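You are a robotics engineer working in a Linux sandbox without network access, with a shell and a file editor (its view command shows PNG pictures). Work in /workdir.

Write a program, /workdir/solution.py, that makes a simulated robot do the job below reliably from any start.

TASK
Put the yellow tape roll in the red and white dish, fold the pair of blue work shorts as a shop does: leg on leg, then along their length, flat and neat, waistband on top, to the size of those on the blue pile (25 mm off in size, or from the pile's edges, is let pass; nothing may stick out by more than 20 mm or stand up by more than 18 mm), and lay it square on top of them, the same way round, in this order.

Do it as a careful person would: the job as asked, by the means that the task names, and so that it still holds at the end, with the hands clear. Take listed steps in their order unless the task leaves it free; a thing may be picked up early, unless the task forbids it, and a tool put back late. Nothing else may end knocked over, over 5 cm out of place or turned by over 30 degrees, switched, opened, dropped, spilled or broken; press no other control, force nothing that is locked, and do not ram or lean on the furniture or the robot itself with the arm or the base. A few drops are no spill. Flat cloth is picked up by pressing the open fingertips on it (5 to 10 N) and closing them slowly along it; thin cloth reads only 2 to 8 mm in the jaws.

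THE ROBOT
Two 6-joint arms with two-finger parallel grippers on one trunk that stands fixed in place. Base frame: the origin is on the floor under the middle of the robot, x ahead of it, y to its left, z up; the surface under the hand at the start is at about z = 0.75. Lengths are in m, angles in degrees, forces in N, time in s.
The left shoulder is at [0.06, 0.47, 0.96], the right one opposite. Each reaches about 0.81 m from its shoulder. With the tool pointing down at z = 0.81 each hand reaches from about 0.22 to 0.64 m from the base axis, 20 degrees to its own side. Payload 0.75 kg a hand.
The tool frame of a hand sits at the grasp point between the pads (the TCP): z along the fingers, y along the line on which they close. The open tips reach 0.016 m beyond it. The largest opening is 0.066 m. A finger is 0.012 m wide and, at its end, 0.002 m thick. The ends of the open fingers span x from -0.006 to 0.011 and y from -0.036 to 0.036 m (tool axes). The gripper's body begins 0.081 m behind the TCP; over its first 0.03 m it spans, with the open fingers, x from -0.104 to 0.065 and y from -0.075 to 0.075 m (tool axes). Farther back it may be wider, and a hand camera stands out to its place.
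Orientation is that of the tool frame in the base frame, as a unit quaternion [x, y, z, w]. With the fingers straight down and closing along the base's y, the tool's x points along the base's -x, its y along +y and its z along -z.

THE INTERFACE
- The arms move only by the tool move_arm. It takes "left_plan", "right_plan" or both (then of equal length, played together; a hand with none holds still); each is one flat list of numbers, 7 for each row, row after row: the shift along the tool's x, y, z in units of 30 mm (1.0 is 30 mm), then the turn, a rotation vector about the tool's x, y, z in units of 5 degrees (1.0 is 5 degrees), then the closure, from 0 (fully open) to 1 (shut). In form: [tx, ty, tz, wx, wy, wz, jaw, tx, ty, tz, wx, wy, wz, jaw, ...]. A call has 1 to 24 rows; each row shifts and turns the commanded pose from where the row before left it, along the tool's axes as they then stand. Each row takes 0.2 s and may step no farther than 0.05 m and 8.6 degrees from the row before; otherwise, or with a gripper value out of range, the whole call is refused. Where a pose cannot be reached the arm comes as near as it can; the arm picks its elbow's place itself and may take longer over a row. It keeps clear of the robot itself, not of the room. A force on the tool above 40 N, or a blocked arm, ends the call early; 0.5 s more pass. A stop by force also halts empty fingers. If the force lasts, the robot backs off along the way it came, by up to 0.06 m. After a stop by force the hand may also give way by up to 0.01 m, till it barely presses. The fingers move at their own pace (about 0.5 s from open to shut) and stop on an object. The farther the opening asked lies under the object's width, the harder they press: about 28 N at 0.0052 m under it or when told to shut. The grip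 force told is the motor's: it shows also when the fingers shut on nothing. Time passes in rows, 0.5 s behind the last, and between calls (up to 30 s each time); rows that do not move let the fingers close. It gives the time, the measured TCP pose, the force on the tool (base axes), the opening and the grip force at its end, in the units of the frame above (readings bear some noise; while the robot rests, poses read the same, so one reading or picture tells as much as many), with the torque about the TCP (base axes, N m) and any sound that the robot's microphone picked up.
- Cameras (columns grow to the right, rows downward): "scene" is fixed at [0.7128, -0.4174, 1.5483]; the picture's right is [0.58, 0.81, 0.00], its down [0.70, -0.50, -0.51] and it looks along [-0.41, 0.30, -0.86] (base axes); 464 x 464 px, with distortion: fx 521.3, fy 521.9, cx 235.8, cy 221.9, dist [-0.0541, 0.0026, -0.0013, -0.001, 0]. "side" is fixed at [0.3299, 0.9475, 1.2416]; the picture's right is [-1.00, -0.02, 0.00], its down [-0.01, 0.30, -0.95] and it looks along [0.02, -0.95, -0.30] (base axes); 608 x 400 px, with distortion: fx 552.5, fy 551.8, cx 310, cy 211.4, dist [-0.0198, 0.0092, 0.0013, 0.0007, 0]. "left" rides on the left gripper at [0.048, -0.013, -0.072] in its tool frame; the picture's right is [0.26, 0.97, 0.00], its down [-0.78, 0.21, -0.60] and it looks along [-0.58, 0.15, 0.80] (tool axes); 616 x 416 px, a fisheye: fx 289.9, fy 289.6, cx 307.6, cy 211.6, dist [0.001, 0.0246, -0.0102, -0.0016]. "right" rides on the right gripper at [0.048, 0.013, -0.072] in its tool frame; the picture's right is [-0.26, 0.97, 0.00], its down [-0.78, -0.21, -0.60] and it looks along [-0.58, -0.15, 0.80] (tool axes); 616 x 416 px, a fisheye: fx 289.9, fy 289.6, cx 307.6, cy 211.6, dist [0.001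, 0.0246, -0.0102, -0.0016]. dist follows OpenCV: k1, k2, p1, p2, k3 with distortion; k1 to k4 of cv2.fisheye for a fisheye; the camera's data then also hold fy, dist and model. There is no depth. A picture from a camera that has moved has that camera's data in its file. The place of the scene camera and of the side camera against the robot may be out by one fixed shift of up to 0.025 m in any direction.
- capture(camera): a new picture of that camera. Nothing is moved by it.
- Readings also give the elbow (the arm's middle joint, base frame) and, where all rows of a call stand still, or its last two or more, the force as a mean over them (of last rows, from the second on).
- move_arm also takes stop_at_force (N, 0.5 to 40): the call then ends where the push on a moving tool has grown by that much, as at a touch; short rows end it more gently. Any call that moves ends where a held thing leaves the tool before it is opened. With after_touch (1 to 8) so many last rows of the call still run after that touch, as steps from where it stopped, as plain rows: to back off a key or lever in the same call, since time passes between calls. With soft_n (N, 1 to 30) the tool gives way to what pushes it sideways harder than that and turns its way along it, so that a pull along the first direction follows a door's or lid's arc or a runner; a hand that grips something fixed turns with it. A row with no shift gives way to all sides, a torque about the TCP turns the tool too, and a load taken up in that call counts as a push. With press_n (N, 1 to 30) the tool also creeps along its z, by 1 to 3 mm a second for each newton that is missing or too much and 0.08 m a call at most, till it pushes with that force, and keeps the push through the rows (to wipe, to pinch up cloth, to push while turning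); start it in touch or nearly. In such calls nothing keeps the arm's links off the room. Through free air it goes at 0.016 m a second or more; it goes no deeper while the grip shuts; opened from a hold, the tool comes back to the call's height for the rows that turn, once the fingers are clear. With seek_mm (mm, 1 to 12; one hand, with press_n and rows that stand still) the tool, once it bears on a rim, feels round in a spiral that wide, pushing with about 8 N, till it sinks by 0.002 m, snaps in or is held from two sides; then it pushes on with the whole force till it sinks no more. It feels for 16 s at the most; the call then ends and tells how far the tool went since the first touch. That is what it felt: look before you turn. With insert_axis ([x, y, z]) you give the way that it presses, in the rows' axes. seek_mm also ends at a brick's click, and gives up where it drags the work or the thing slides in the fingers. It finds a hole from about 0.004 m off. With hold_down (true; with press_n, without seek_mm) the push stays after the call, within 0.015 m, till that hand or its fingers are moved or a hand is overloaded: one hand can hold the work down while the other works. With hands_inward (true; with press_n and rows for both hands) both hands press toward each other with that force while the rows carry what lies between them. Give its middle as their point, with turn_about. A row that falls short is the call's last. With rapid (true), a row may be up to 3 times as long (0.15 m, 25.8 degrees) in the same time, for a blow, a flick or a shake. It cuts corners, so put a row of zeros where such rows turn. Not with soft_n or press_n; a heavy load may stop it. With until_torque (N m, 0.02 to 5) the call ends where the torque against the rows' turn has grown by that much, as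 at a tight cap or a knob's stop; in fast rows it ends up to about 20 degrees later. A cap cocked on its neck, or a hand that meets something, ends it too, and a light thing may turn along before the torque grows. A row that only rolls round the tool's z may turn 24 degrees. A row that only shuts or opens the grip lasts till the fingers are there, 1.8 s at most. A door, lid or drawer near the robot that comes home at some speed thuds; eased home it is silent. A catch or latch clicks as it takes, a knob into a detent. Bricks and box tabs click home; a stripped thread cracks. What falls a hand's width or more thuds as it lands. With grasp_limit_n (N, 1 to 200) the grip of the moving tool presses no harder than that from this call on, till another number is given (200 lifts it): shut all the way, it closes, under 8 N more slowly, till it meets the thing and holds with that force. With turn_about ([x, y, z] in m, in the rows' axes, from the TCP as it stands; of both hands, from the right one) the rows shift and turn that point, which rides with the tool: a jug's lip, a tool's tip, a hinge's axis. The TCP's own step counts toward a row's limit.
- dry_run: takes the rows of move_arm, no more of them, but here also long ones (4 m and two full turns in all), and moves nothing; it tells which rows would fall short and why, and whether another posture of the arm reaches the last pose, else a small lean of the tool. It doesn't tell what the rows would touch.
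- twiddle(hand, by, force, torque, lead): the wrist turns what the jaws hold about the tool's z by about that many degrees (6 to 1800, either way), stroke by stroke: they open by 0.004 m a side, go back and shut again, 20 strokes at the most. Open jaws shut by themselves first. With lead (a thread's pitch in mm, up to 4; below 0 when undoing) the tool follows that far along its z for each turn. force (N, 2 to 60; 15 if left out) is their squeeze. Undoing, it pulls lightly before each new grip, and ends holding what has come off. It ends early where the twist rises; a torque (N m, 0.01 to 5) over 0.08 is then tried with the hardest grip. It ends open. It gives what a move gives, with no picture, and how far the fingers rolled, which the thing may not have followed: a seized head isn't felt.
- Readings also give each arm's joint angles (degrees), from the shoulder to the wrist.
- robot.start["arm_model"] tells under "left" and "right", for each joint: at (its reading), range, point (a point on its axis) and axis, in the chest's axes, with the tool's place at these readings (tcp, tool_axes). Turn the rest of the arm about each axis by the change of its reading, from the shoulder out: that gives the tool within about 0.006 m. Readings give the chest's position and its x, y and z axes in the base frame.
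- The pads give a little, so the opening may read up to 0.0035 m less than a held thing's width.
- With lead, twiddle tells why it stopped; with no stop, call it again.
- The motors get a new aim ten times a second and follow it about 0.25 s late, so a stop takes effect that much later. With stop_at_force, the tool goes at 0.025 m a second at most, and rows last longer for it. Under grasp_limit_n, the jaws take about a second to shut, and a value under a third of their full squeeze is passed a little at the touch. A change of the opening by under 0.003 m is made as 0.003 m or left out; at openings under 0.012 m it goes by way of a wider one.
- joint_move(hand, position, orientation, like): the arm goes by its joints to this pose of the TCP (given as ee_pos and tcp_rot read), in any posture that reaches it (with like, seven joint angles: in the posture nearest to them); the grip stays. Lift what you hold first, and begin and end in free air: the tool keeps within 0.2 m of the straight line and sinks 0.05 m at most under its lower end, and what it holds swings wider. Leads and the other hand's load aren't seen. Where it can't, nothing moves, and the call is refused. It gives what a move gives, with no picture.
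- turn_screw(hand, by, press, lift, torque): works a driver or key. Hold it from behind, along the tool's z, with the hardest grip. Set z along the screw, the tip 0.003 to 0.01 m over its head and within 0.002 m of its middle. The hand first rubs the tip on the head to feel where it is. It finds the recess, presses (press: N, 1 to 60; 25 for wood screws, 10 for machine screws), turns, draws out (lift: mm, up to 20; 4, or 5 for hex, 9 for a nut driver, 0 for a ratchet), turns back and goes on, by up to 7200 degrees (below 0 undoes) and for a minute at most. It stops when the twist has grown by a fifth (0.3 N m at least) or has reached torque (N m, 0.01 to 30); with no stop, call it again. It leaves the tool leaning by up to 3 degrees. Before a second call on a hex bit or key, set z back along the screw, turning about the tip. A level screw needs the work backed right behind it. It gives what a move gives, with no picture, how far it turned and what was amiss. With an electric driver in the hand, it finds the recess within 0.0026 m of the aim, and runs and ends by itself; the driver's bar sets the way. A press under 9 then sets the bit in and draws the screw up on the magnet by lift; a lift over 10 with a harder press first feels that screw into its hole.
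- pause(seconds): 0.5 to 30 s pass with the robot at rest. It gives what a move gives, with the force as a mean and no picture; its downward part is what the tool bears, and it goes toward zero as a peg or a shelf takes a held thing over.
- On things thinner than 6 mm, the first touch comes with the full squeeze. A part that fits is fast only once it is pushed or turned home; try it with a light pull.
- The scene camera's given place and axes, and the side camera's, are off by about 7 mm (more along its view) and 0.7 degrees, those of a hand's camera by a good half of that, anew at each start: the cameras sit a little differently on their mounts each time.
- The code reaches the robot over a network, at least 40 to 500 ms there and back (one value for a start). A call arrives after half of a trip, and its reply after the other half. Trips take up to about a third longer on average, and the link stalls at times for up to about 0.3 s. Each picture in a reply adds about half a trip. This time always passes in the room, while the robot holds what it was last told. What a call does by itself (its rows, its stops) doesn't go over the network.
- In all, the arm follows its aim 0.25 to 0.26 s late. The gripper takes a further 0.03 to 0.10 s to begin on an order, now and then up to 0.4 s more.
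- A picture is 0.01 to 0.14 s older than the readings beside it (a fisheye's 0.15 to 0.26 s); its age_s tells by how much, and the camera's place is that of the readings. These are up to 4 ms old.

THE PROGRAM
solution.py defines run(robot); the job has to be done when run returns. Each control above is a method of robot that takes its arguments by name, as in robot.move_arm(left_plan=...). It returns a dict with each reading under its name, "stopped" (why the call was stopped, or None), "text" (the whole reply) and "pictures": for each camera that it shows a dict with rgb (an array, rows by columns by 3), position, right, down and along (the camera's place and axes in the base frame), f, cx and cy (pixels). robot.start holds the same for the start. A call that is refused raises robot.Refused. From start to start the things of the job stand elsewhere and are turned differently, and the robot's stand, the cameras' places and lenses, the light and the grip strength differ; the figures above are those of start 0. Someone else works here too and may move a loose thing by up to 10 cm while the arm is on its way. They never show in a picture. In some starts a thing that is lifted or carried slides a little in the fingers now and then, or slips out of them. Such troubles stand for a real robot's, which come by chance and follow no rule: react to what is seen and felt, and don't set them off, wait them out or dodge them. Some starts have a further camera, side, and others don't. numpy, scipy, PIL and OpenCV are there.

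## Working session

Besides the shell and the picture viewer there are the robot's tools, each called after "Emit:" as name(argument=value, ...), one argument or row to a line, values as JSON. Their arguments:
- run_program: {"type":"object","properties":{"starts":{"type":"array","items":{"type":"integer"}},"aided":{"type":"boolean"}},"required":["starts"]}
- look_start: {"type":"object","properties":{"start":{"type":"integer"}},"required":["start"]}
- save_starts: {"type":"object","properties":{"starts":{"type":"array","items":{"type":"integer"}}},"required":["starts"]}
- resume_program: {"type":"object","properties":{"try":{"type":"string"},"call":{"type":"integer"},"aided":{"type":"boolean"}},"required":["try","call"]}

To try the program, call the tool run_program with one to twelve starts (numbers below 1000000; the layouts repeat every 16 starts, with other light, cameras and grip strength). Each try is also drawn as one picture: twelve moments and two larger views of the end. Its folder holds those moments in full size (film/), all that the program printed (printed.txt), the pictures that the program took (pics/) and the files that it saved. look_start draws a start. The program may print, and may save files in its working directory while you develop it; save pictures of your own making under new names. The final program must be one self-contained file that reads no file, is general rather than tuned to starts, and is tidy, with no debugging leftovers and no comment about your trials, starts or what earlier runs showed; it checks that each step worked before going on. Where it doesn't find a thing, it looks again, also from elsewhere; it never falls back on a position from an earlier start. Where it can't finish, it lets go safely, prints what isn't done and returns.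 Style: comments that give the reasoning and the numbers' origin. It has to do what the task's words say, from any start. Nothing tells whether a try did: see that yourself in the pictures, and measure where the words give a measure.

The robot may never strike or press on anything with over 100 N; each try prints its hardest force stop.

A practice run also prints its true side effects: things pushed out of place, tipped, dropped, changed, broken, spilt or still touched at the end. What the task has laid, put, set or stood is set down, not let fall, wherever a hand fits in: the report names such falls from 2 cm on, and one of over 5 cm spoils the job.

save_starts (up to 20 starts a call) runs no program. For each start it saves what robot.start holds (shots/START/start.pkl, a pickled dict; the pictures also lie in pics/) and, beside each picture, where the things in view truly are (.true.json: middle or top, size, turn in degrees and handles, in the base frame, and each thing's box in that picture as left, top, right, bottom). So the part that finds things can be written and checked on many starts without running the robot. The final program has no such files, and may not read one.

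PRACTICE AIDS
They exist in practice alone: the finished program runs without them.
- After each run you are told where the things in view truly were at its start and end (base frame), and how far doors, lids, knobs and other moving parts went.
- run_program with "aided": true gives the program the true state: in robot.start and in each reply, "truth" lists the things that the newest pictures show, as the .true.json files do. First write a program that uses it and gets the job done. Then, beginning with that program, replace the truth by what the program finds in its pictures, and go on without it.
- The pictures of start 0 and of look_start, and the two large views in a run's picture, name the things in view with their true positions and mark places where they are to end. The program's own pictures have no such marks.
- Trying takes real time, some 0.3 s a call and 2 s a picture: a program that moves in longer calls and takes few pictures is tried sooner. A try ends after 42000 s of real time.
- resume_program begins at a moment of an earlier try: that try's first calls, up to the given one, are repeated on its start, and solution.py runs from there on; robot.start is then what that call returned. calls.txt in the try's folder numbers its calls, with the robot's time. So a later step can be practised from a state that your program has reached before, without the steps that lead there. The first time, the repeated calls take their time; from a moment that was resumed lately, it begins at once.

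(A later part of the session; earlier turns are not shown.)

```bash
cd /workdir; cat src/e_fold.py
```

```text
# ---------------------------------------------------------------- leg on leg
# The left leg goes onto the right one, which gives the pile's way round. Cloth stays flat where it
# is pulled and rucks where it is pushed, so the shorts are first drawn round by their left side
# till both hands can reach the right side, where that has to be laid.

CLOTH = TABLE + 0.002
HEM_OPENING = 0.046
HEM_FINGER = np.array([0.016, -0.008])   # the outer finger's place in the hem's corner
HEM_CLOSING = -65                        # and the heading from it to the inner finger
SCOOP_LEAN, SCOOP_TOWARD = 52, -57
SCOOP_DEPTH, SCOOP_RETREAT = 0.024, 0.014
NECK_GOAL = np.array([0.41, 0.32])
SWEEP_RISE = 0.008
FACING = {'left': -90, 'right': 90}      # jaws along the seam, turned so that no wrist meets its stop


def holds_cloth(arms, hands, least=0.0008):
    return all(arms.holds(hand, least) for hand in hands)


def check_grips(arms, hands):
    if not holds_cloth(arms, hands):
        raise Failed('the shorts slipped out of the fingers')


def find_corner(arms, hand, shape, guess, viewpoint):
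    """Measure a corner from close by with the hand that is to take it."""
    for height in (0.0, 0.05, 0.1):
        position, axes = viewpoint(guess)
        arms.move({hand: [reaching(hand, position + height * UP, axes)]}, openings={hand: OPEN})
        views = [arms.look(hand)]
        corner, seen = fit_shape(views, shape, search_shape(views, shape, guess, 0.04, 20), first=0.015)
        if seen > 0.6 * shape.lengths.sum():
            return corner
    raise Failed('a corner of the shorts is not to be seen')


def draw_hem_in(arms, shorts):
    """Slide the left hem toward the middle, into the right hand's reach; say where its corner may be."""
    way = [tips_at(shorts.at(u, v, CLOTH), tool(shorts.angle + yaw))
           for u, v, yaw in ((0.049, 0.242, -90), (0.06, 0.13, -80), (0.095, 0.024, -68))]
    arms.approach({'left': way[0]}, 0.053)
    arms.touch({'left': way[0]}, 4)
    arms.move({'left': way[1:]}, speed=0.12, press_n=4)
    arms.move({'left': [raised(way[-1], 0.1)]})
    return Frame(shorts.to_base((0.006, 0.078)), shorts.angle + 33)


def scoop_pose(corner, inside):
    """The hand leaning sideways, its lower fingertip on the table `inside` of the waist's side."""
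    toward = corner.angle + SCOOP_TOWARD
    return tips_at(corner.at(-0.026, -inside, TABLE), tool(toward + 90, SCOOP_LEAN, toward), OPEN / 2 + 0.001)


def take_waist(arms, corner):
    """Slide one finger under the waist's corner; a pinch would leave a lasting crease in the band.

    Gives the place of the grip in the shorts' frame.
    """
    for attempt in range(3):
        corner = find_corner(arms, 'left', WAIST_CORNER, corner, lambda at: raised(scoop_pose(at, -0.03), 0.09))
        depth = SCOOP_DEPTH + 0.006 * attempt
        start, end = scoop_pose(corner, -0.018), scoop_pose(corner, depth)
        push = dict(insert_axis=(-UP @ start[1]).tolist())
        arms.move({'left': [raised(start, 0.016)]})
        arms.touch({'left': start}, 3 + attempt, **push)
        # Friction on the table holds the soft arm back by some 12 mm.
        arms.move({'left': [scoop_pose(corner, depth + 0.012)]}, speed=0.05, press_n=3 + attempt, **push)
        inside = depth + (corner.to_own(end[0][:2]) - corner.to_own(arms.place('left')[:2]))[1]
        # Closing, the lower finger goes forward too and would ruck the band, so the hand gives way.
        back = xyz(-SCOOP_RETREAT * (attempt == 0) * unit(corner.angle + SCOOP_TOWARD))
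        arms.move({'left': [(arms.place('left') + back, end[1])]}, openings={'left': 0.0}, touching=True)
        arms.shut(['left'], grasp_limit_n=CLOTH_GRIP)
        arms.lift(['left'], 0.03)
        if holds_cloth(arms, ['left']):
            return np.array([LENGTH - 0.02, WAIST - inside + 0.004])
        arms.move({'left': [raised(start, 0.03)]}, openings={'left': OPEN})
    raise Failed('the waist would not be picked up')


def hem_pose(corner):
    point = corner.at(*HEM_FINGER + HEM_OPENING / 2 * unit(HEM_CLOSING), CLOTH)
    yaw = corner.angle + HEM_CLOSING + 90
    # It leans only about the line on which the jaws close, so that both fingers bear alike.
    return tips_at(point, reaching('right', point + TIP * UP, tool(yaw), yaw)[1])


def take_hem(arms, corner):
    """Pinch the hem's corner; give the place of the grip in the shorts' frame."""
    for attempt in range(3):
        corner = find_corner(arms, 'right', HEM_CORNER, corner, lambda at: raised(hem_pose(at), 0.1))
        arms.pinch({'right': hem_pose(corner)}, HEM_OPENING, 7 + attempt, 2)
        arms.lift(['right'], 0.03)
        if holds_cloth(arms, ['right']):
            # The leg hangs from where the inner finger came down.
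            return (0, HEM) + HEM_FINGER + HEM_OPENING * unit(HEM_CLOSING)
        arms.grip({'right': HEM_OPENING})
    raise Failed('the hem would not be picked up')


def flap_point(shorts, grip, angle, tautness=1.0, base=0.77):
    """Where a grip on the left half is when that stands at an angle from the table."""
    across, height = tautness * grip[1] * unit(angle)
    return shorts.at(grip[0], across, base + height)


def draw_round(arms, shorts, grips):
    """Lift the left half and draw the waist to the left; the right half swings after it. Give its frame."""
    neck = shorts.to_base((LENGTH, 0))
    hem_yaw = heading_of(-arms.pose('right')[1][:, 0])
    arms.move({'right': [reaching('right', xyz(arms.place('right'), 0.86), tool(hem_yaw))]}, speed=0.16)
    ways = {hand: [] for hand in HANDS}
    for share in (0.1, 0.25, 0.5, 0.75, 1.0):
        step = share * (NECK_GOAL - neck)
        # The right half trails from the neck along a line 29 degrees off the middle seam.
        angle = trailing(shorts.angle + 29, step, 0.42) - 29
        moved = Frame(neck + step - LENGTH * unit(angle), angle)
        toward = angle + SCOOP_TOWARD - 18 * share
        ways['left'].append((flap_point(moved, grips['left'], 32), tool(toward + 90, SCOOP_LEAN + (22 - SCOOP_LEAN) * share, toward)))
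        ways['right'].append(reaching('right', flap_point(moved, grips['right'], 60 + 25 * share, 0.95),
                                      tool(hem_yaw + 15 * share)))
    arms.move(ways, speed=0.16)
    check_grips(arms, HANDS)
    found, seen = fit_shape([arms.look('scene')], LOWER_HALF, moved, slack=(0.03, 5))
    return found if seen > 0.25 else moved


def lay_flap(arms, shorts, grips):
    """Take the left half over the middle seam, a little slack, and lay it on the right one."""
    ways = {hand: [] for hand in HANDS}
    for angle, tautness, base in ((95, 0.9, 0.77), (130, 0.88, 0.77), (160, 0.93, 0.77), (180, 1.01, 0.79)):
        left, right = (flap_point(shorts, grips[hand], angle, tautness, base) for hand in HANDS)
        # The waist's edge has to end up pointing outward, so that hand leans back as far as it can.
        leans = [tool(shorts.angle, lean, shorts.angle + 90) for lean in range(min(25, angle - 90), -1, -1)]
        upright = reaching('left', left, tool(shorts.angle))[1]
        ways['left'].append((left, next((axes for axes in leans if in_reach('left', left, axes)), upright)))
        ways['right'].append(reaching('right', right, tool(shorts.angle - (90 + HEM_CLOSING) * (angle / 90 - 1))))
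    arms.move(ways, speed=0.16)
    check_grips(arms, HANDS)
    arms.settle({hand: ways[hand][-1] for hand in HANDS}, 0.007)
    arms.grip({'left': 0.026, 'right': HEM_OPENING})
    clear = left + xyz(0.045 * unit(shorts.angle - 90), 0.004)
    arms.move({'left': [reaching('left', clear + height * UP, tool(shorts.angle)) for height in (0, 0.07)],
               'right': [raised(ways['right'][-1], height) for height in (0.03, 0.07)]}, speed=0.15)


def stroke_outward(arms, shorts, stations):
    """Brush outward just over the cloth; that unrolls an edge which stayed turned up, and drags nothing."""
    def pose(hand, inside, height):
        u = stations[hand]
        return reaching(hand, shorts.at(u, inside - np.interp(u, *SIDE.T), height), tool(shorts.angle + FACING[hand]))

    starts = {hand: pose(hand, 0.15, CLOTH + TIP + 0.003) for hand in stations}
    arms.approach(starts, 0.04)
    arms.touch(starts, 2)
    heights = {hand: arms.place(hand)[2] + SWEEP_RISE for hand in stations}
    for inside in (0.15, 0.115, 0.075, 0.035, -0.005):
        arms.move({hand: [pose(hand, inside, heights[hand])] for hand in stations}, speed=0.12)
    arms.move({hand: [pose(hand, 0.015, heights[hand] + 0.06)] for hand in stations})


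def find_strip(arms, guess):
    for height in (1.05, 1.12):
        arms.move({hand: [reaching(hand, guess.at(u, v, height), tool(guess.angle + FACING[hand]))]
                   for hand, u, v in (('left', 0.36, -0.03), ('right', 0.04, -0.26))}, openings=dict.fromkeys(HANDS, OPEN))
        views = [arms.look(camera) for camera in HANDS + ('scene',)]
        strip, seen = fit_shape(views, STRIP, search_shape(views, STRIP, guess, 0.06, 10))
        if seen > 0.7:
            return strip
    raise Failed('the legs do not lie on each other')


def fold_leg_on_leg(arms, shorts):
    hem_corner = draw_hem_in(arms, shorts)
    # The slide draws the waist's corner some 20 mm toward the hem.
    grips = {'left': take_waist(arms, Frame(shorts.to_base((LENGTH - 0.02, WAIST)), shorts.angle + 5)),
             'right': take_hem(arms, hem_corner)}
    shorts = draw_round(arms, shorts, grips)
    lay_flap(arms, shorts, grips)
    stroke_outward(arms, shorts, {'left': 0.31, 'right': 0.05})
    arms.move({'left': [PILE_VIEW]}, openings={'left': OPEN})   # out of the other hand's way
    stroke_outward(arms, shorts, {'right': 0.17})
    return shorts


# ---------------------------------------------------------------- along their length
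# Both hands pinch the line of the fold and lift it till both ends hang. Laid down backward, the
# legs go under and the waistband lies on top.

# The grips' u and v. A fold at u = 0.202 leaves the waist half as long as the pile. Its bend takes up
# 3 mm more, and the end that is let go first rolls on by another 9 mm.
FOLD_GRIPS = {'left': (0.205, -0.04), 'right': (0.214, -0.25)}
FOUR_SHEETS = 0.0055              # doubled in the jaws they read 6 mm or more, two of them under 5
LAID = Frame((0.46, 0.31), -48)   # as near to the pile as the right hand can lay it
LAY_DOWN = ((0.27, 1.04), (0.22, 0.99), (0.15, 0.94), (0.025, 0.815), (0.0, 0.795))   # u and z of the grips


def fold_axes(hand, angle):
    """The jaws across the fold. The hands face each other and lean apart, which leaves 40 mm between them."""
    return tool(angle + FACING[hand], 12)


def fold_poses(frame, u, height):
    return {hand: reaching(hand, frame.at(u, v, height), fold_axes(hand, frame.angle)) for hand, (_, v) in FOLD_GRIPS.items()}


def pinch_fold(arms, strip):
    points = {hand: strip.at(*grip, CLOTH + 0.003) for hand, grip in FOLD_GRIPS.items()}
    # A pressing hand creeps away from its shoulder by about 6 mm.
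    poses = {hand: tips_at(point + xyz(0.006 * unit(heading_of(SHOULDER[hand] - point))), fold_axes(hand, strip.angle))
             for hand, point in points.items()}
    for force in (8, 10, 12):
        arms.pinch(poses, OPEN, force, 3)
        arms.lift(poses, 0.03)
        poses = {hand: pose for hand, pose in poses.items() if not holds_cloth(arms, [hand], FOUR_SHEETS)}
        if not poses:
            return
        if force < 12:   # spread the top sheet again, or the next pinch would gather it twice over
            arms.touch(poses, force)
            arms.grip(dict.fromkeys(poses, OPEN), 3, press_n=force)
    check_grips(arms, HANDS)


def check_fold(arms):
    for spot in ((0.42, -0.10, 1.05), (0.34, -0.16, 1.1)):
        arms.move({'right': [reaching('right', spot, tool(90))]}, openings={'right': OPEN})
        views = [arms.look('right'), arms.look('scene')]
        if fit_shape(views, TRAILING_SIDES, search_shape(views, TRAILING_SIDES, LAID, 0.06, 15))[1] > 0.2:
            return
    raise Failed('the second fold did not come to lie flat')


def fold_along_length(arms, strip):
    """Ends with the left hand still holding the corner where the two folds meet."""
    pinch_fold(arms, strip)
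    top = LAY_DOWN[0][1]
    lifted, hung = strip.to_base((0.29, 0)), LAID.to_base((LAY_DOWN[0][0], 0))
    arms.move({hand: [pose] for hand, pose in fold_poses(strip, 0.245, 0.92).items()}, speed=0.18)
    stages = [fold_poses(Frame(lifted + share * (hung - lifted), strip.angle + share * (LAID.angle - strip.angle)), 0, top)
              for share in np.linspace(0, 1, 5)]
    arms.move({hand: [stage[hand] for stage in stages] for hand in HANDS}, speed=0.18)
    stages = [fold_poses(LAID, u, height) for u, height in LAY_DOWN[1:]]
    arms.move({hand: [stage[hand] for stage in stages] for hand in HANDS}, speed=0.16)
    check_grips(arms, HANDS)
    arms.grip({'right': 0.033})
    arms.move({'right': [fold_poses(LAID, u, height)['right'] for u, height in ((-0.01, 0.835), (0.03, 0.93))]})
    check_fold(arms)
```

```bash
cd /workdir; cat src/f_pile.py src/g_run.py; cat src/b_vision.py
```

```text
# ---------------------------------------------------------------- onto the pile
# Only the left hand gets to the pile. Hanging from one hand the shorts would fall into pleats, so
# they are drawn there by their lifted corner and steered like a trailer.

MIDDLE = np.array([0.131, -0.155])   # of the folded shorts' weight, in their frame
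TOW_GRIP = np.array([0.021, FOLD_GRIPS['left'][1]])   # the jaws hold the first 21 mm upright
RUN_IN = 0.34        # twice the way from the middle to the grip, which leaves a tenth of a heading's error
SET_HEIGHT = PILE_TOP + 0.04
# The grip's height by the way that is left. The legs sag under the top half, and the pile's waist
# corner, 0.3 m before the end, would catch in them; so they are lifted well over it.
TOW_HEIGHTS = np.array([(0, SET_HEIGHT), (0.07, 0.855), (0.12, 0.855), (0.19, 0.915), (0.32, 0.915), (0.4, 0.855)])
# Where the cloth stands highest: along the cross fold and at both ends of the waistband. Each pat
# has its u and v, its yaw, its opening and the thickness of the cloth there, pressed flat.
PATS = ((0.022, -0.05, 0, 0.06, 0.005), (0.018, -0.045, 0, 0.026, 0.005), (0.018, -0.14, 0, 0.06, 0.005),
        (0.018, -0.235, 0, 0.06, 0.004), (0.248, -0.182, -90, 0.026, 0.0), (0.255, -0.032, 0, 0.04, 0.0))


def tow_pose(place, angle, height):
    """The hand turns with the shorts, but stays 15 degrees short of its wrist's stop at 175."""
    yaw = max(angle - 90, heading_of(place[:2] - SHOULDER['left'][:2]) - 160)
    return reaching('left', xyz(place, height), tool(yaw))


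def tow_plan(start, pile):
    """The hand's poses on a way that ends square on the pile.

    It has two straight legs. On the long last one the shorts swing into line whatever went before.
    """
    axis, length = heading_of(TOW_GRIP - MIDDLE), np.linalg.norm(TOW_GRIP - MIDDLE)

    def headings(places):
        angles = [LAID.angle]
        for step in np.diff(places, axis=0):
            angles.append(trailing(angles[-1] + axis, step, length) - axis)
        return angles

    end = pile.to_base(TOW_GRIP)
    bends = [end - RUN_IN * unit(pile.angle + axis + lag) for lag in np.arange(0, 35, 0.25)]
    bend = min(bends, key=lambda bend: abs(wrap(headings([start, bend, end])[-1] - pile.angle)))
    places = np.vstack([np.linspace(start, bend, 7)[:-1], np.linspace(bend, end, 15)])
    to_go = np.r_[np.cumsum(np.linalg.norm(np.diff(places[::-1], axis=0), axis=1))[::-1], 0]
    return [tow_pose(*step) for step in zip(places, headings(places), np.interp(to_go, *TOW_HEIGHTS.T))]


def follow_pile(arms, pile):
    """Look at the pile's corner just ahead of the hand; from so near, its u is sure to 3 mm."""
    views = [arms.look('left')]
    corner, seen = fit_shape(views, PILE_CORNER, search_shape(views, PILE_CORNER, pile, 0.05, 4), (0.03, 2), 0.012)
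    if seen < 0.12:
        return pile
    ahead = pile.to_own(corner.origin)[0]
    # More than the far look can err by means that the cloth has dragged the top pair. That turns
    # it too, so its middle has gone less far, and more along the hand's way, than its corner.
    dragged = max(0.0, -ahead - 0.008)
    return Frame(pile.to_base((0.8 * ahead, 0.5 * dragged)), pile.angle)


def draw_onto_pile(arms, pile):
    """Gives the pile's frame as it was last seen."""
    poses = tow_plan(arms.place('left')[:2], pile)
    for leg in (poses[:7], poses[7:-1]):
        arms.move({'left': leg}, speed=0.15)
        check_grips(arms, ['left'])
    pile = follow_pile(arms, pile)
    end = tow_pose(pile.to_base(TOW_GRIP), pile.angle, SET_HEIGHT)
    arms.move({'left': [end]}, speed=0.1)
    arms.settle({'left': end}, 0.003)
    arms.grip({'left': 0.033})
    arms.move({'left': [tow_pose(pile.to_base(TOW_GRIP + (back, 0)), pile.angle, SET_HEIGHT + rise)
                        for back, rise in ((-0.01, 0.045), (0.0, 0.065))]})
    return pile


def pat(arms, pile, u, v, yaw, opening, thickness):
    """Press the cloth down with both fingertips; stroking it would pull the layers apart."""
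    pose = reaching('left', *tips_at(pile.at(u, v, PILE_TOP + thickness), tool(pile.angle + yaw)))
    arms.move({'left': [raised(pose, 0.06)]}, openings={'left': opening})
    arms.move({'left': [raised(pose, 0.02), pose]}, speed=0.08, touching=True)
    arms.grip({'left': opening}, 2)
    arms.move({'left': [raised(pose, 0.06)]})


def check_pile(arms, pile):
    """Seen from above, the heap has to show the pile's outline and no cloth far outside it."""
    arms.move({'left': [(pile.at(0.14, -0.05, 1.1), tool(pile.angle - 90))]}, openings={'left': OPEN})
    view = arms.look('left')
    _, seen = fit_shape([view], HEAP, pile, slack=(0.01, 2))
    points = pile.to_own(Border(view, HEAP).points())
    points = points[np.linalg.norm(points - FOLDED.mean(0), axis=1) < 0.4]
    outside = [-cv2.pointPolygonTest(FOLDED.astype(np.float32), tuple(point), True) for point in points]
    if seen < 0.4 or np.percentile(outside, 97) > 0.03:   # 25 mm, and 5 for the measuring
        raise Failed('cloth shows beyond the edges of the pile')


def lay_on_pile(arms, pile):
    pile = draw_onto_pile(arms, pile)
    for where in PATS:
        pat(arms, pile, *where)
    check_pile(arms, pile)
# ---------------------------------------------------------------- the job

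def let_go(arms):
    """Set down whatever is held and take the hands clear."""
    for hand in HANDS:
        if arms.holds(hand):
            low = reaching(hand, xyz(arms.place(hand), TAPE_GRIP + TIP), arms.pose(hand)[1])
            arms.move({hand: [low]}, touching=True, stop_at_force=15)
            arms.grip({hand: 0.033})
    for hand in HANDS:
        arms.lift([hand], max(0.0, 0.95 - arms.place(hand)[2]))


def run(robot):
    arms = Arms(robot)
    to_do = ['putting the tape roll in the dish', 'folding the shorts leg on leg',
             'folding them along their length', 'laying them square on the pile']
    try:
        survey(arms, PILE_VIEW[0], (0.38, -0.36, 1.1))
        put_tape_in_dish(arms)
        to_do.pop(0)
        shorts = fold_leg_on_leg(arms, survey(arms, (0.4, 0.22, 1.1), (0.4, -0.22, 1.1)))
        pile = find_pile(arms)
        strip = find_strip(arms, shorts)
        to_do.pop(0)
        fold_along_length(arms, strip)
        to_do.pop(0)
        lay_on_pile(arms, pile)
    except (Failed, robot.Refused) as trouble:
        print(f'Not done: {"; ".join(to_do)}. Reason: {trouble}.')
        let_go(arms)
    else:
        print('The tape roll is in the dish and the shorts lie folded on the pile.')
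# ---------------------------------------------------------------- pictures

# A hull round one finger in the tool's axes, with y counted outward from its pad.
FINGER = np.array([(-0.006, 0, TIP), (0.011, 0, TIP), (-0.006, 0.003, TIP), (0.011, 0.003, TIP),
                   (0.022, 0, -0.05), (-0.028, 0, -0.055), (-0.028, 0.025, -0.05),
                   (0.022, 0.028, -0.035), (0.03, 0.032, -0.075), (-0.028, 0, -0.081)])


class View:
    """One picture. The camera truly stands turned about `pivot` and shifted from where it is told.

    `error` holds that turn (a rotation vector in the base's axes) and the shift, `doubt` the
    standard deviation of each of the six numbers.
    """

    def __init__(self, camera, picture, error, doubt, hand_pose=None, opening=OPEN):
        self.camera = camera
        self.told = np.array(picture['position'], float)
        self.axes = np.array([picture['right'], picture['down'], picture['along']], float)
        self.lens = np.array([[picture['f'], 0, picture['cx']],
                              [0, picture.get('fy', picture['f']), picture['cy']], [0, 0, 1]], float)
        self.fisheye = picture.get('model') == 'fisheye'
        self.distortion = np.array(picture.get('dist', np.zeros(5)), float)
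        self.pivot = self.told if hand_pose is None else hand_pose[0]
        self.error = np.array(error, float)
        self.doubt = np.array(doubt, float)
        self.rgb = cv2.GaussianBlur(np.asarray(picture['rgb'], np.float32), (0, 0), 0.8)
        self.clear = np.ones(self.rgb.shape[:2], np.uint8)
        if hand_pose is not None:
            self.hide_fingers(hand_pose, opening)
        red, green, blue = np.moveaxis(self.rgb, 2, 0)
        # Ratios don't change with the light: the cloth has about +0.15, the wood -0.15 to -0.35
        # and the grey robot about 0. Only the tape has far more green than its red and blue.
        self.blueness = (blue - red) / (blue + red + 12)
        self.yellowness = (2 * green - red - blue) / (red + 10)
        self.cloth = (self.blueness > 0.06) & (blue - red > 7) & (green > red) & (green < 1.05 * blue)

    def hide_fingers(self, hand_pose, opening):
        position, axes = hand_pose
        hidden = np.zeros_like(self.clear)
        share = np.linspace(0, 1, 9)[:, None, None, None]   # the fisheye bends the hull's edges
        for side in (-1, 1):
            hull = (FINGER + [0, opening / 2, 0]) * [1, side, 1]
            points = (hull[:, None] * share + hull[None] * (1 - share)).reshape(-1, 3)
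            pixels = self.pixels(position + points @ axes.T - self.told)
            cv2.fillConvexPoly(hidden, cv2.convexHull(pixels.astype(np.int32)), 1)
        rows, columns = np.indices(hidden.shape)
        in_circle = np.hypot(columns - self.lens[0, 2], rows - self.lens[1, 2]) < 1.03 * self.lens[0, 0]
        self.clear = ((cv2.dilate(hidden, np.ones((17, 17), np.uint8)) == 0) & in_circle).astype(np.uint8)

    def pixels(self, directions):
        """Where directions, in the base's axes as they are told, fall in the picture."""
        x, y, z = np.moveaxis(directions @ self.axes.T, -1, 0)
        k = self.distortion
        if self.fisheye:
            radius = np.hypot(x, y) + 1e-12
            angle = np.minimum(np.arctan2(radius, z), 1.5)
            scale = angle * np.polyval([k[3], k[2], k[1], k[0], 1], angle ** 2) / radius
            x, y = x * scale, y * scale
        else:
            x, y = x / np.maximum(z, 1e-3), y / np.maximum(z, 1e-3)
            r2 = np.minimum(x * x + y * y, 2)
            scale = np.polyval([k[4], k[1], k[0], 1], r2)
            x, y = (x * scale + 2 * k[2] * x * y + k[3] * (r2 + 2 * x * x),
                    y * scale + k[2] * (r2 + 2 * y * y) + 2 * k[3] * x * y)
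        return np.stack([x, y], -1) * np.diag(self.lens)[:2] + self.lens[:2, 2]

    def directions(self, pixels):
        undistort = cv2.fisheye.undistortPoints if self.fisheye else cv2.undistortPoints
        flat = undistort(np.asarray(pixels, float).reshape(-1, 1, 2), self.lens, self.distortion).reshape(-1, 2)
        rays = np.c_[flat, np.ones(len(flat))] @ self.axes
        return rays / np.linalg.norm(rays, axis=1)[:, None]

    def place(self, error):
        turn = rotation(error[:3])
        return self.pivot + turn @ (self.told - self.pivot) + error[3:], turn

    def on_plane(self, directions, height, error):
        centre, turn = self.place(error)
        rays = directions @ turn.T
        return centre[:2] + rays[:, :2] * ((height - centre[2]) / np.minimum(rays[:, 2], -0.05))[:, None]

    def sample(self, image, pixels):
        """Values of an image at pixels (any shape of at least two axes); 0 outside the picture."""
        pixels = np.asarray(pixels, np.float32)
        grid = pixels if pixels.ndim == 3 else pixels[:, None]
        values = cv2.remap(image.astype(np.float32), grid[..., 0], grid[..., 1], cv2.INTER_LINEAR)
        return values if pixels.ndim == 3 else values[:, 0]

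    def plane_pixels(self, xs, ys, height):
        """Where a grid on a level plane (rows along x, columns along y) falls in the picture."""
        centre, turn = self.place(self.error)
        x, y = np.meshgrid(xs, ys, indexing='ij')
        return self.pixels((np.stack([x, y, np.full_like(x, height)], -1) - centre) @ turn)

    def edges(self):
        """Directions to where cloth borders on wood, and to points just inside those."""
        mask = cv2.morphologyEx(self.cloth.astype(np.uint8), cv2.MORPH_OPEN, np.ones((3, 3), np.uint8))
        contours, _ = cv2.findContours(mask, cv2.RETR_LIST, cv2.CHAIN_APPROX_NONE)
        border = [contour[::3, 0] for contour in contours if len(contour) > 60]
        if not border:
            return np.zeros((0, 3)), np.zeros((0, 3))
        border = np.concatenate(border).astype(np.float32)
        soft = cv2.GaussianBlur(mask.astype(np.float32), (0, 0), 2.5)
        out = -np.c_[self.sample(cv2.Sobel(soft, -1, 1, 0), border), self.sample(cv2.Sobel(soft, -1, 0, 1), border)]
        out /= np.linalg.norm(out, axis=1)[:, None] + 1e-6
        # Wood is warmer and brighter in red than the cloth, even in its shadow; the arms are darker.
        red_out, red_in = (self.sample(self.rgb[..., 0], border + step * out) for step in (6, -3))
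        wood = (self.sample(self.blueness, border + 6 * out) < -0.07) & (red_out > np.maximum(60, 1.05 * red_in))
        seen = np.minimum(self.sample(self.clear, border), self.sample(self.clear, border + 7 * out)) > 0.99
        edge = self.directions(border + 0.5 * out)
        # Rays flatter than 20 degrees are too coarse, and they reach the room beyond the table.
        keep = wood & seen & (edge[:, 2] < -0.34)
        return edge[keep], self.directions(border - 2 * out)[keep]


def mount_error(view, hand_pose, opening):
    """How far a hand's camera sits from its told place, in the tool's axes; None if that isn't clear.

    It is up to 8 mm off, and the two fingertips are marks at known places that show it.
    """
    position, axes = hand_pose
    rows, columns = np.indices(view.clear.shape)
    pixels, light = np.stack([columns, rows], -1), view.rgb.max(2)
    corners, found = [], []
    for side in (-1, 1):
        # The fingertip's corner on the camera's side, and a point farther up the finger.
        corners.append(position + axes @ [0.008, side * (opening / 2 + 0.001), TIP] - view.told)
        tip, shank = view.pixels(corners[-1] + np.array([(0, 0, 0), (-0.005, side * 0.0125, -0.03)]) @ axes.T)
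        near = np.linalg.norm(pixels - tip, axis=2) < 32
        finger = np.percentile(light[np.linalg.norm(pixels - shank, axis=2) < 20], 70)
        dark = near & (light < finger + 0.35 * (np.percentile(light[near], 75) - finger))
        count, labels, sizes, _ = cv2.connectedComponentsWithStats(dark.astype(np.uint8))
        if count < 2:
            return None
        points = pixels[labels == 1 + sizes[1:, cv2.CC_STAT_AREA].argmax()]
        ahead = points @ (tip - shank) / np.linalg.norm(tip - shank)
        found.append(points[ahead > ahead.max() - 1.5].mean(0))
    fit = least_squares(lambda shift: np.ravel(view.pixels(corners - axes @ shift) - found), np.zeros(3), x_scale=0.001)
    return fit.x if np.abs(fit.fun).max() < 2.5 and np.abs(fit.x).max() < 0.012 else None


class Border:
    """The cloth's edge points of one view, for fitting a shape to them."""

    def __init__(self, view, shape):
        self.view = view
        self.rays, inside = view.edges()
        bottom, top = shape.heights
        points = view.on_plane(self.rays, bottom, view.error)
        # A step in the picture is drawn out along the line of sight; undoing that gives the normal.
        sight = points - view.place(view.error)[0][:2]
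        distance = np.linalg.norm(sight, axis=1)[:, None] + 1e-9
        step = points - view.on_plane(inside, bottom, view.error)
        step -= sight / distance * ((step * sight / distance).sum(1) * (1 - self.rays[:, 2] ** 2))[:, None]
        self.normals = step / (np.linalg.norm(step, axis=1)[:, None] + 1e-9)
        # Against the table a near side shows its foot and a far side its top.
        self.heights = np.where((self.normals * sight).sum(1) < 0, bottom, top)
        # Cloth lies within some 2 mm of its outline, and a pixel covers more from far and flat.
        self.noise = 0.002 + 0.003 * (view.told[2] - TABLE) / self.rays[:, 2] ** 2

    def points(self, error=None):
        return self.view.on_plane(self.rays, self.heights, self.view.error if error is None else error)


def search_shape(views, shape, guess, reach, swing):
    """The frame within `reach` and `swing` of the guess at which most edge points lie on the shape."""
    borders = [Border(view, shape) for view in views]
    points = np.concatenate([border.points() for border in borders])
    normals = np.concatenate([border.normals for border in borders])
    middle = shape.corners.mean(0)
    size = np.linalg.norm(shape.corners - middle, axis=1).max()
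    centre = guess.to_base(middle)
    near = np.flatnonzero(np.linalg.norm(points - centre, axis=1) < size + 1.5 * reach)
    near = near[::max(1, len(near) // 120)]
    step = reach / 5
    best_score, best = 0.0, guess
    if not len(near):
        return best
    shifts = step * np.stack(np.meshgrid(range(-5, 6), range(-5, 6)), -1).reshape(-1, 2)
    for angle in guess.angle + np.linspace(-swing, swing, 9):
        own = turned(points[near] - centre - shifts[:, None], -angle) + middle
        _, distance = shape.nearest(own.reshape(-1, 2), np.tile(turned(normals[near], -angle), (len(shifts), 1)))
        scores = np.maximum(0, 1 - distance.reshape(len(shifts), -1) / (1.5 * step)).sum(1)
        if scores.max() > best_score:
            best_score = scores.max()
            best = Frame(centre + shifts[scores.argmax()] - turned(middle, angle), angle)
    return best


def fit_shape(views, shape, guess, slack=(0.05, 20.0), first=0.03):
    """Fit the shape's frame and each view's error to the edge points; give the frame and the length seen.

    A known flat shape fixes a camera's tilt and its place against the shape, and two cameras a
    known way apart fix the heading too. `slack` is how far the frame may be from the guess, and
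    `first` how far off the outline a point may be and still count at the beginning.
    """
    borders = [Border(view, shape) for view in views]
    prior = np.concatenate([guess.origin, [guess.angle]] + [view.error for view in views])
    doubt = np.concatenate([[slack[0], slack[0], slack[1]]] + [view.doubt for view in views])
    x = prior.copy()

    def own_points(x, i):
        return Frame(x, x[2]).to_own(borders[i].points(x[3 + 6 * i:9 + 6 * i]))

    for scale in np.geomspace(first, 0.004, 16):
        matrix, vector = np.eye(len(x)), (prior - x) / doubt
        for i, border in enumerate(borders):
            points = own_points(x, i)
            side, distance = shape.nearest(points, turned(border.normals, -x[2]))
            normals = shape.normals[side]
            miss = ((points - shape.corners[side]) * normals).sum(1)
            # Neighbouring points err together, so four of them count as one.
            weight = 0.25 / border.noise ** 2 / (1 + (distance / np.maximum(scale, border.noise)) ** 2) ** 3
            slopes = np.zeros((len(points), len(x)))
            for j in [0, 1, 2, *range(3 + 6 * i, 9 + 6 * i)]:
                nudged = x.copy()
                nudged[j] += 1e-3 * doubt[j]
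                slopes[:, j] = ((own_points(nudged, i) - points) * normals).sum(1) / 1e-3
            matrix += slopes.T @ (slopes * weight[:, None])
            vector -= slopes.T @ (weight * miss)
        x += np.linalg.solve(matrix, vector) * doubt
    left_in_doubt = np.sqrt(np.diag(np.linalg.inv(matrix))) * doubt
    matched = []
    for i, (view, border) in enumerate(zip(views, borders)):
        view.error, view.doubt = x[3 + 6 * i:9 + 6 * i], left_in_doubt[3 + 6 * i:9 + 6 * i]
        points = own_points(x, i)
        matched.append(points[shape.nearest(points, turned(border.normals, -x[2]))[1] < 0.012])
    return Frame(x, x[2]), shape.coverage(np.concatenate(matched))


def find_circle(view, height, steps, near, reach, hidden=False):
    """The middle of a round thing within `reach` of `near`, or None.

    Each step is an image, two radii and the least by which the image is higher at the first radius
    than at the second. All have to hold on most of the 24 spokes that are in sight.
    """
    cell, margin = 0.002, 40
    span = np.arange(-int(reach / cell) - margin, int(reach / cell) + margin + 1) * cell
    pixels = view.plane_pixels(near[0] + span, near[1] + span, height)
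    seen = view.sample(np.where(hidden, 0, view.clear), pixels) > 0.99

    def on_spokes(array, radius):
        starts = [np.round(radius * unit(angle) / cell).astype(int) + margin for angle in range(0, 360, 15)]
        size = len(span) - 2 * margin
        return np.array([array[row:row + size, column:column + size] for row, column in starts])

    valid, agreeing, score = True, True, 0
    for image, high, low, least in steps:
        flat = cv2.GaussianBlur(view.sample(image, pixels), (0, 0), 0.8)
        contrast = (on_spokes(flat, high) - on_spokes(flat, low)) / least
        valid = valid & on_spokes(seen, high) & on_spokes(seen, low)
        agreeing = agreeing & (contrast > 1)
        score = score + np.clip(contrast, -1, 8)
    count, agreeing = valid.sum(0), (agreeing & valid).sum(0)
    score = (score * valid).sum(0) / np.sqrt(np.maximum(count, 1)) * (agreeing >= np.maximum(7, 0.6 * count))
    if score.max() <= 0:
        return None
    row, column = np.unravel_index(score.argmax(), score.shape)
    return np.array([near[0] + span[row + margin], near[1] + span[column + margin]])


def find_tape(view, near, reach):
    """A yellow ring, less yellow both inside and outside."""
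    inner, outer = TAPE_RADII
    steps = [(view.yellowness, inner + 0.004, inner - 0.004, 0.04), (view.yellowness, outer - 0.004, outer + 0.005, 0.04)]
    return find_circle(view, TABLE + TAPE_HEIGHT + 0.003, steps, near, reach)


def find_dish(view, near, reach):
    """A disc that is whiter than the wood round it, inside a thin red rim. The roll may hide part of it."""
    red, green, _ = np.moveaxis(view.rgb, 2, 0)
    redness = (red - green) / (red + green + 12)
    white = np.where(view.cloth | (view.rgb.sum(2) < 200), -0.3, view.blueness)
    steps = [(white, DISH_RADIUS - 0.011, DISH_RADIUS + 0.005, 0.03), (redness, DISH_RADIUS, DISH_RADIUS - 0.008, 0.012)]
    roll = cv2.dilate((view.yellowness > 0.15).astype(np.uint8), np.ones((7, 7), np.uint8)) > 0
    return find_circle(view, DISH_RIM, steps, near, reach, roll)
```

```bash
cd /workdir; cat dev/hook.py; cat dev/g5.py; sed -n 1,400p runs/027_start78/dbg.txt | cut -c1-220 | sed -n 85,135p
```

```text
# ================================================================ practice only
import pickle as _pickle, inspect as _inspect, time as _time, traceback as _tb
np.set_printoptions(precision=3, suppress=True, linewidth=200)
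_LOG = []; _T = {}; _T0 = _time.time(); _ARMS = []
def dbg(*a):
    with open('dbg.txt', 'a') as f: print(*a, file=f)
_LOW = ('send', 'move', 'settle', 'grip', 'shut', 'press', 'look', 'move_arm', 'capture', 'pause', '_where', 'wrapped', '<listcomp>', '<dictcomp>', '<genexpr>', 'snap')
def _where():
    f = _inspect.currentframe(); names = []
    while f is not None and f.f_code.co_name in _LOW: names.append(f.f_code.co_name); f = f.f_back
    return '%s:%d' % (f.f_code.co_name, f.f_lineno), names[-1]
class _Proxy:
    def __init__(s, robot): s.r = robot; s.start = robot.start; s.Refused = robot.Refused; s.last = robot.start; s.n = 0; s.tag = None; s.note(robot.start)
    def note(s, r):
        for o in r.get('truth', []):
            if o['name'].startswith('folded') and o['centre'][2] < 0.766: continue
            _T[o['name']] = o
    def move_arm(s, **kw):
        r = s.last = s.r.move_arm(**kw); s.n += 1; w, how = _where()
        opts = {k: v for k, v in kw.items() if not k.endswith('_plan')}
        _LOG.append(('move ' + w, {k: v for k, v in r.items() if k != 'text'}, opts))
        for h in HANDS:
            if h + '_plan' in kw:
                p = np.array(r[h + '_ee_pos']); d = np.round((p - _ARMS[-1].aim[h][0]) * 1000).astype(int) if _ARMS else ''
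                dbg('%3d t=%.1f(%d) %s %s %s n=%d p=%s d=%s F=%s w=%.4f g=%.0f %s %s' % (s.n, r['t'], _time.time() - _T0, w, how, h[0].upper(), len(kw[h + '_plan']) // 7, p, d, np.round(r[h + '_contact_force']).astype(int), r[h + '_gripper_width'], r[h + '_grip_force'], ' '.join('%s=%s' % (k, np.round(v, 2)) for k, v in opts.items()), ('STOP ' + str(r['stopped'])[:70]) if r['stopped'] else ' '.join('SHORT %s %s' % (k[:5], v) for k, v in r.items() if 'out of reach' in k)))
        return r
    def pause(s, **kw): s.n += 1; s.last = s.r.pause(**kw); return s.last
    def capture(s, camera):
        r = s.r.capture(camera=camera); s.n += 1; s.note(r); tag = s.tag or _where()[0]
        r = dict(r, state={k: v for k, v in s.last.items() if k not in ('pictures', 'text')})
        if _ARMS: r['twist'] = _ARMS[-1].twist(camera, _ARMS[-1].place(camera)) if camera in HANDS else _ARMS[-1].scene_error
        _LOG.append(('cap %s %s' % (camera, tag), r))
        o = [o for o in r.get('truth', []) if o['name'] == 'pair of blue work shorts']
        dbg('%3d cap %s %s' % (s.n, camera, tag), *(('corners', o[0]['own_corners'], 'top', o[0]['top_z'], 'neck', o[0].get('neck'), 'ext', o[0].get('corners')) if o else ()))
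        return r
def snap(arms, tag, *cams):
    arms.robot.tag = tag
    for c in cams:
        try: arms.robot.capture(camera=c)
        except arms.robot.Refused: pass
    arms.robot.tag = None
_init = Arms.__init__
def _new_init(self, robot): _init(self, robot); _ARMS.append(self)
Arms.__init__ = _new_init
_fit = fit_shape
def fit_shape(views, shape, guess, *a, **k):
    f, seen = _fit(views, shape, guess, *a, **k)
    name = ([n for n, v in globals().items() if v is shape] + ['?'])[0]
    dbg('    fit', name, 'guess', guess.origin, '%.1f' % guess.angle, '->', f.origin, '%.1f' % f.angle, 'seen %.2f' % seen, *['%s w=%s dp=%s' % (v.camera, np.round(np.degrees(v.error[:3]), 1), np.round(v.error[3:] * 1000)) for v in views])
    return f, seen
def _finder(fn, name):
    def wrapped(view, *a, **k):
        p = fn(view, *a, **k); t = _T.get(name)
        dbg('    find', name, view.camera, p, '' if p is None or t is None else 'err %s' % np.round((p - t['centre'][:2]) * 1000))
        return p
    return wrapped
find_tape = _finder(find_tape, 'yellow tape roll'); find_dish = _finder(find_dish, 'red and white dish')
_TAPES = [(0.468,-0.373),(0.492,-0.317),(0.426,-0.334),(0.533,-0.314),(0.529,-0.353),(0.545,-0.309),(0.515,-0.305),(0.46,-0.39),(0.447,-0.381),(0.459,-0.309),(0.472,-0.365),(0.499,-0.321),(0.495,-0.333),(0.482,-0.406),(0.553,-0.302),(0.499,-0.348)]
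def _layout():
    o = _T.get('yellow tape roll')
    return 0 if o is None else int(np.argmin([np.hypot(o['centre'][0] - x, o['centre'][1] - y) for x, y in _TAPES]))
def _wrap_run(body):
    def run(robot):
        p = _Proxy(robot)
        try: body(p)
        except Exception: dbg(_tb.format_exc()); print(_tb.format_exc()[-300:])
        finally: _pickle.dump(_LOG, open('log.pkl', 'wb'))
    return run

def _after(name, tag, *cams):
    fn = globals()[name]
    def wrapped(arms, *a, **k):
        r = fn(arms, *a, **k); dbg('==', name, *([r] if isinstance(r, np.ndarray) else [r.origin, r.angle] if isinstance(r, Frame) else [])); snap(arms, tag, *cams); return r
    globals()[name] = wrapped
_after('lay_flap', 'released', 'left')
_after('follow_pile', 'followed')
_after('check_fold', 'folded', 'left')
_after('draw_onto_pile', 'placed', 'right')
_after('pat', 'pat', 'right')
_run = run
def _body(robot):
    try: _run(robot)
    finally: dbg('mounts', {h: np.round(np.array(m) * 1000, 1).tolist() for h, m in _ARMS[-1].mounts.items()})
run = _wrap_run(_body)
 61 t=82.8(1718) lay_flap:954 move R n=5 p=[ 0.362 -0.217  0.853] d=[-1 -4 -7] F=[-2 -1 -6] w=0.0456 g=0  
== lay_flap
 62 cap left released corners [[0.335, -0.217, 0.767], [0.374, -0.264, 0.754], [0.581, 0.185, 0.755], [0.574, 0.19, 0.773]] top 0.788 neck [0.428, 0.307, 0.762] ext [[0.581, 0.185, 0.755], [0.428, 0.307, 0.762], [0.153, 
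 63 t=86.9(1736) approach:664 move L n=16 p=[0.415 0.101 0.799] d=[ 3 -1 12] F=[ 3 -2  3] w=0.0396 g=0  
 63 t=86.9(1736) approach:664 move R n=16 p=[ 0.293 -0.131  0.793] d=[4 1 6] F=[2 2 4] w=0.0396 g=0  
 64 t=87.7(1762) touch:654 settle L n=1 p=[0.412 0.102 0.785] d=[ 0  0 -2] F=[-1  0  3] w=0.0396 g=0  
 64 t=87.7(1762) touch:654 settle R n=1 p=[ 0.289 -0.132  0.785] d=[ 1  0 -2] F=[2 2 4] w=0.0396 g=0  
 65 t=88.6(1791) touch:655 move L n=1 p=[0.412 0.102 0.772] d=[ 0 -1  1] F=[ 3 -3  5] w=0.0396 g=0  
 65 t=88.6(1791) touch:655 move R n=1 p=[ 0.288 -0.133  0.771] d=[0 0 0] F=[1 0 6] w=0.0396 g=0  
 66 t=90.0(1842) touch:658 grip L n=4 p=[0.412 0.102 0.771] d=[ 0 -1  0] F=[ 0 -1  8] w=0.0396 g=0 press_n=2 
 66 t=90.0(1842) touch:658 grip R n=4 p=[ 0.288 -0.132  0.77 ] d=[ 0  0 -1] F=[1 0 8] w=0.0396 g=0 press_n=2 
 67 t=91.0(1877) stroke_outward:969 move L n=2 p=[0.41  0.105 0.777] d=[-2  2 -1] F=[-5  6 -3] w=0.0396 g=0  
 67 t=91.0(1877) stroke_outward:969 move R n=2 p=[ 0.287 -0.136  0.775] d=[-1 -3 -3] F=[-1 -3 -5] w=0.0396 g=0  
 68 t=92.1(1903) stroke_outward:969 move L n=2 p=[0.437 0.081 0.776] d=[-2  0 -2] F=[-11  13   2] w=0.0396 g=0  
 68 t=92.1(1903) stroke_outward:969 move R n=2 p=[ 0.313 -0.154  0.777] d=[-3  1 -1] F=[ 1  4 -5] w=0.0396 g=0  
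 69 t=93.1(1926) stroke_outward:969 move L n=2 p=[0.468 0.056 0.777] d=[-2  1 -2] F=[-16  16   2] w=0.0396 g=0  
 69 t=93.1(1926) stroke_outward:969 move R n=2 p=[ 0.346 -0.178  0.778] d=[0 2 0] F=[ 3  5 -5] w=0.0396 g=0  
 70 t=94.2(1952) stroke_outward:969 move L n=2 p=[0.499 0.031 0.776] d=[-1  1 -2] F=[-16  15   3] w=0.0396 g=0  
 70 t=94.2(1952) stroke_outward:969 move R n=2 p=[ 0.376 -0.204  0.778] d=[-1  1  0] F=[ 4  4 -1] w=0.0396 g=0  
 71 t=95.3(1985) stroke_outward:969 move L n=2 p=[0.532 0.003 0.777] d=[ 0 -2 -2] F=[-3  2  3] w=0.0396 g=0  
 71 t=95.3(1985) stroke_outward:969 move R n=2 p=[ 0.404 -0.233  0.778] d=[-4 -2  0] F=[-7 -5  4] w=0.0396 g=0  
 72 t=96.4(2014) stroke_outward:970 move L n=2 p=[0.518 0.019 0.827] d=[  2   2 -12] F=[-1  3 -5] w=0.0396 g=0  
 72 t=96.4(2014) stroke_outward:970 move R n=2 p=[ 0.395 -0.222  0.835] d=[ 2 -3 -3] F=[-1 -1 -6] w=0.0396 g=0  
 73 t=99.8(2143) fold_leg_on_leg:992 move L n=14 p=[0.381 0.557 1.132] d=[ 1 -3  2] F=[-2 -1 -7] w=0.0656 g=0  
 74 t=101.6(2207) approach:664 move R n=6 p=[ 0.355 -0.033  0.788] d=[ 1 -2  1] F=[-4 -8  2] w=0.0396 g=0  
 75 t=102.5(2233) touch:655 move R n=1 p=[ 0.354 -0.032  0.771] d=[ 1 -1  0] F=[ -8 -14   5] w=0.0396 g=0  
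 76 t=103.9(2277) touch:658 grip R n=4 p=[ 0.355 -0.03   0.77 ] d=[ 2  1 -1] F=[-5 -8  7] w=0.0392 g=0 press_n=2 
 77 t=105.0(2310) stroke_outward:969 move R n=2 p=[ 0.357 -0.028  0.783] d=[4 3 5] F=[ -6 -10  -2] w=0.0396 g=0  
 78 t=106.0(2347) stroke_outward:969 move R n=2 p=[ 0.379 -0.051  0.774] d=[-1  2 -4] F=[10 16 -5] w=0.0396 g=0  
 79 t=107.0(2386) stroke_outward:969 move R n=2 p=[ 0.41  -0.077  0.774] d=[-1  2 -4] F=[ 7  9 -5] w=0.0396 g=0  
 80 t=108.2(2423) stroke_outward:969 move R n=2 p=[ 0.441 -0.104  0.777] d=[-1  0 -1] F=[12 13 -3] w=0.0396 g=0  
 81 t=109.2(2467) stroke_outward:969 move R n=2 p=[ 0.471 -0.128  0.776] d=[-2  1 -2] F=[0 0 2] w=0.0396 g=0  
 82 t=110.3(2498) stroke_outward:970 move R n=2 p=[ 0.459 -0.119  0.837] d=[ 1 -2 -2] F=[-2 -2 -6] w=0.0396 g=0  
 83 t=111.1(2516) find_pile:716 move L n=1 p=[0.38  0.56  1.137] d=[0 0 7] F=[2 0 0] w=0.0656 g=0  
 84 cap left find_pile:717 corners [[0.354, -0.23, 0.775], [0.375, -0.263, 0.753], [0.581, 0.185, 0.754], [0.573, 0.19, 0.771]] top 0.788 neck [0.427, 0.308, 0.759] ext [[0.581, 0.185, 0.754], [0.427, 0.308, 0.759], [0.1
    fit PILE guess [0.334 0.66 ] 12.0 -> [0.336 0.68 ] 5.5 seen 0.89 left w=[-4.6  2.1  0.9] dp=[-0. -0. -0.]
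 85 t=113.8(2572) find_strip:975 move L n=8 p=[0.387 0.197 1.049] d=[ 3  6 -1] F=[-9  8 -6] w=0.0656 g=0  
 85 t=113.8(2572) find_strip:975 move R n=8 p=[ 0.361 -0.204  1.055] d=[ 3 -1  5] F=[7 6 1] w=0.0656 g=0  
 86 cap left find_strip:977 corners [[0.354, -0.23, 0.775], [0.375, -0.263, 0.753], [0.581, 0.185, 0.754], [0.573, 0.19, 0.771]] top 0.788 neck [0.427, 0.308, 0.759] ext [[0.581, 0.185, 0.754], [0.427, 0.308, 0.759], [0.
 87 cap right find_strip:977 corners [[0.354, -0.23, 0.775], [0.375, -0.263, 0.753], [0.581, 0.185, 0.754], [0.573, 0.19, 0.771]] top 0.788 neck [0.427, 0.308, 0.759] ext [[0.581, 0.185, 0.754], [0.427, 0.308, 0.759], [0
 88 cap scene find_strip:977 corners [[0.354, -0.23, 0.775], [0.375, -0.263, 0.753], [0.581, 0.185, 0.754], [0.573, 0.19, 0.771]] top 0.788 neck [0.427, 0.308, 0.759] ext [[0.581, 0.185, 0.754], [0.427, 0.308, 0.759], [0
    fit STRIP guess [ 0.132 -0.068] 50.6 -> [ 0.137 -0.071] 50.8 seen 1.41 left w=[-1.   3.1  1.7] dp=[0. 5. 5.] right w=[ 5.9  3.5 -1.6] dp=[-1. -4.  0.] scene w=[-0.5  0.1 -0.5] dp=[  7. -15.  -0.]
 89 t=116.9(2663) approach:664 move L n=8 p=[0.298 0.067 0.791] d=[ 3 -1  4] F=[ 3 -3  4] w=0.0656 g=0  
 89 t=116.9(2663) approach:664 move R n=8 p=[ 0.462 -0.067  0.79 ] d=[-1  1  3] F=[-5 -4  2] w=0.0656 g=0  
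 90 t=117.7(2685) touch:654 settle L n=1 p=[0.296 0.068 0.787] d=[1 0 0] F=[ 2 -3  5] w=0.0656 g=0  
 91 t=118.6(2712) touch:655 move L n=1 p=[0.295 0.066 0.775] d=[ 1 -1  4] F=[-1  3 12] w=0.0656 g=0  
 91 t=118.6(2712) touch:655 move R n=1 p=[ 0.463 -0.066  0.774] d=[0 2 3] F=[-3 -2  3] w=0.0656 g=0  
 92 t=120.0(2774) touch:658 grip L n=4 p=[0.295 0.066 0.775] d=[ 1 -1  4] F=[ 0  4 12] w=0.0652 g=0 press_n=8 
 92 t=120.0(2774) touch:658 grip R n=4 p=[ 0.464 -0.065  0.766] d=[ 2  3 -5] F=[ 6  5 11] w=0.0660 g=1 press_n=8 
 93 t=121.5(2851) touch:658 grip L n=4 p=[0.295 0.066 0.775] d=[ 1 -1  0] F=[-1  2 13] w=0.0652 g=0 press_n=8 
 93 t=121.5(2851) touch:658 grip R n=4 p=[ 0.464 -0.065  0.766] d=[2 3 0] F=[ 3  1 11] w=0.0660 g=1 press_n=8 
```

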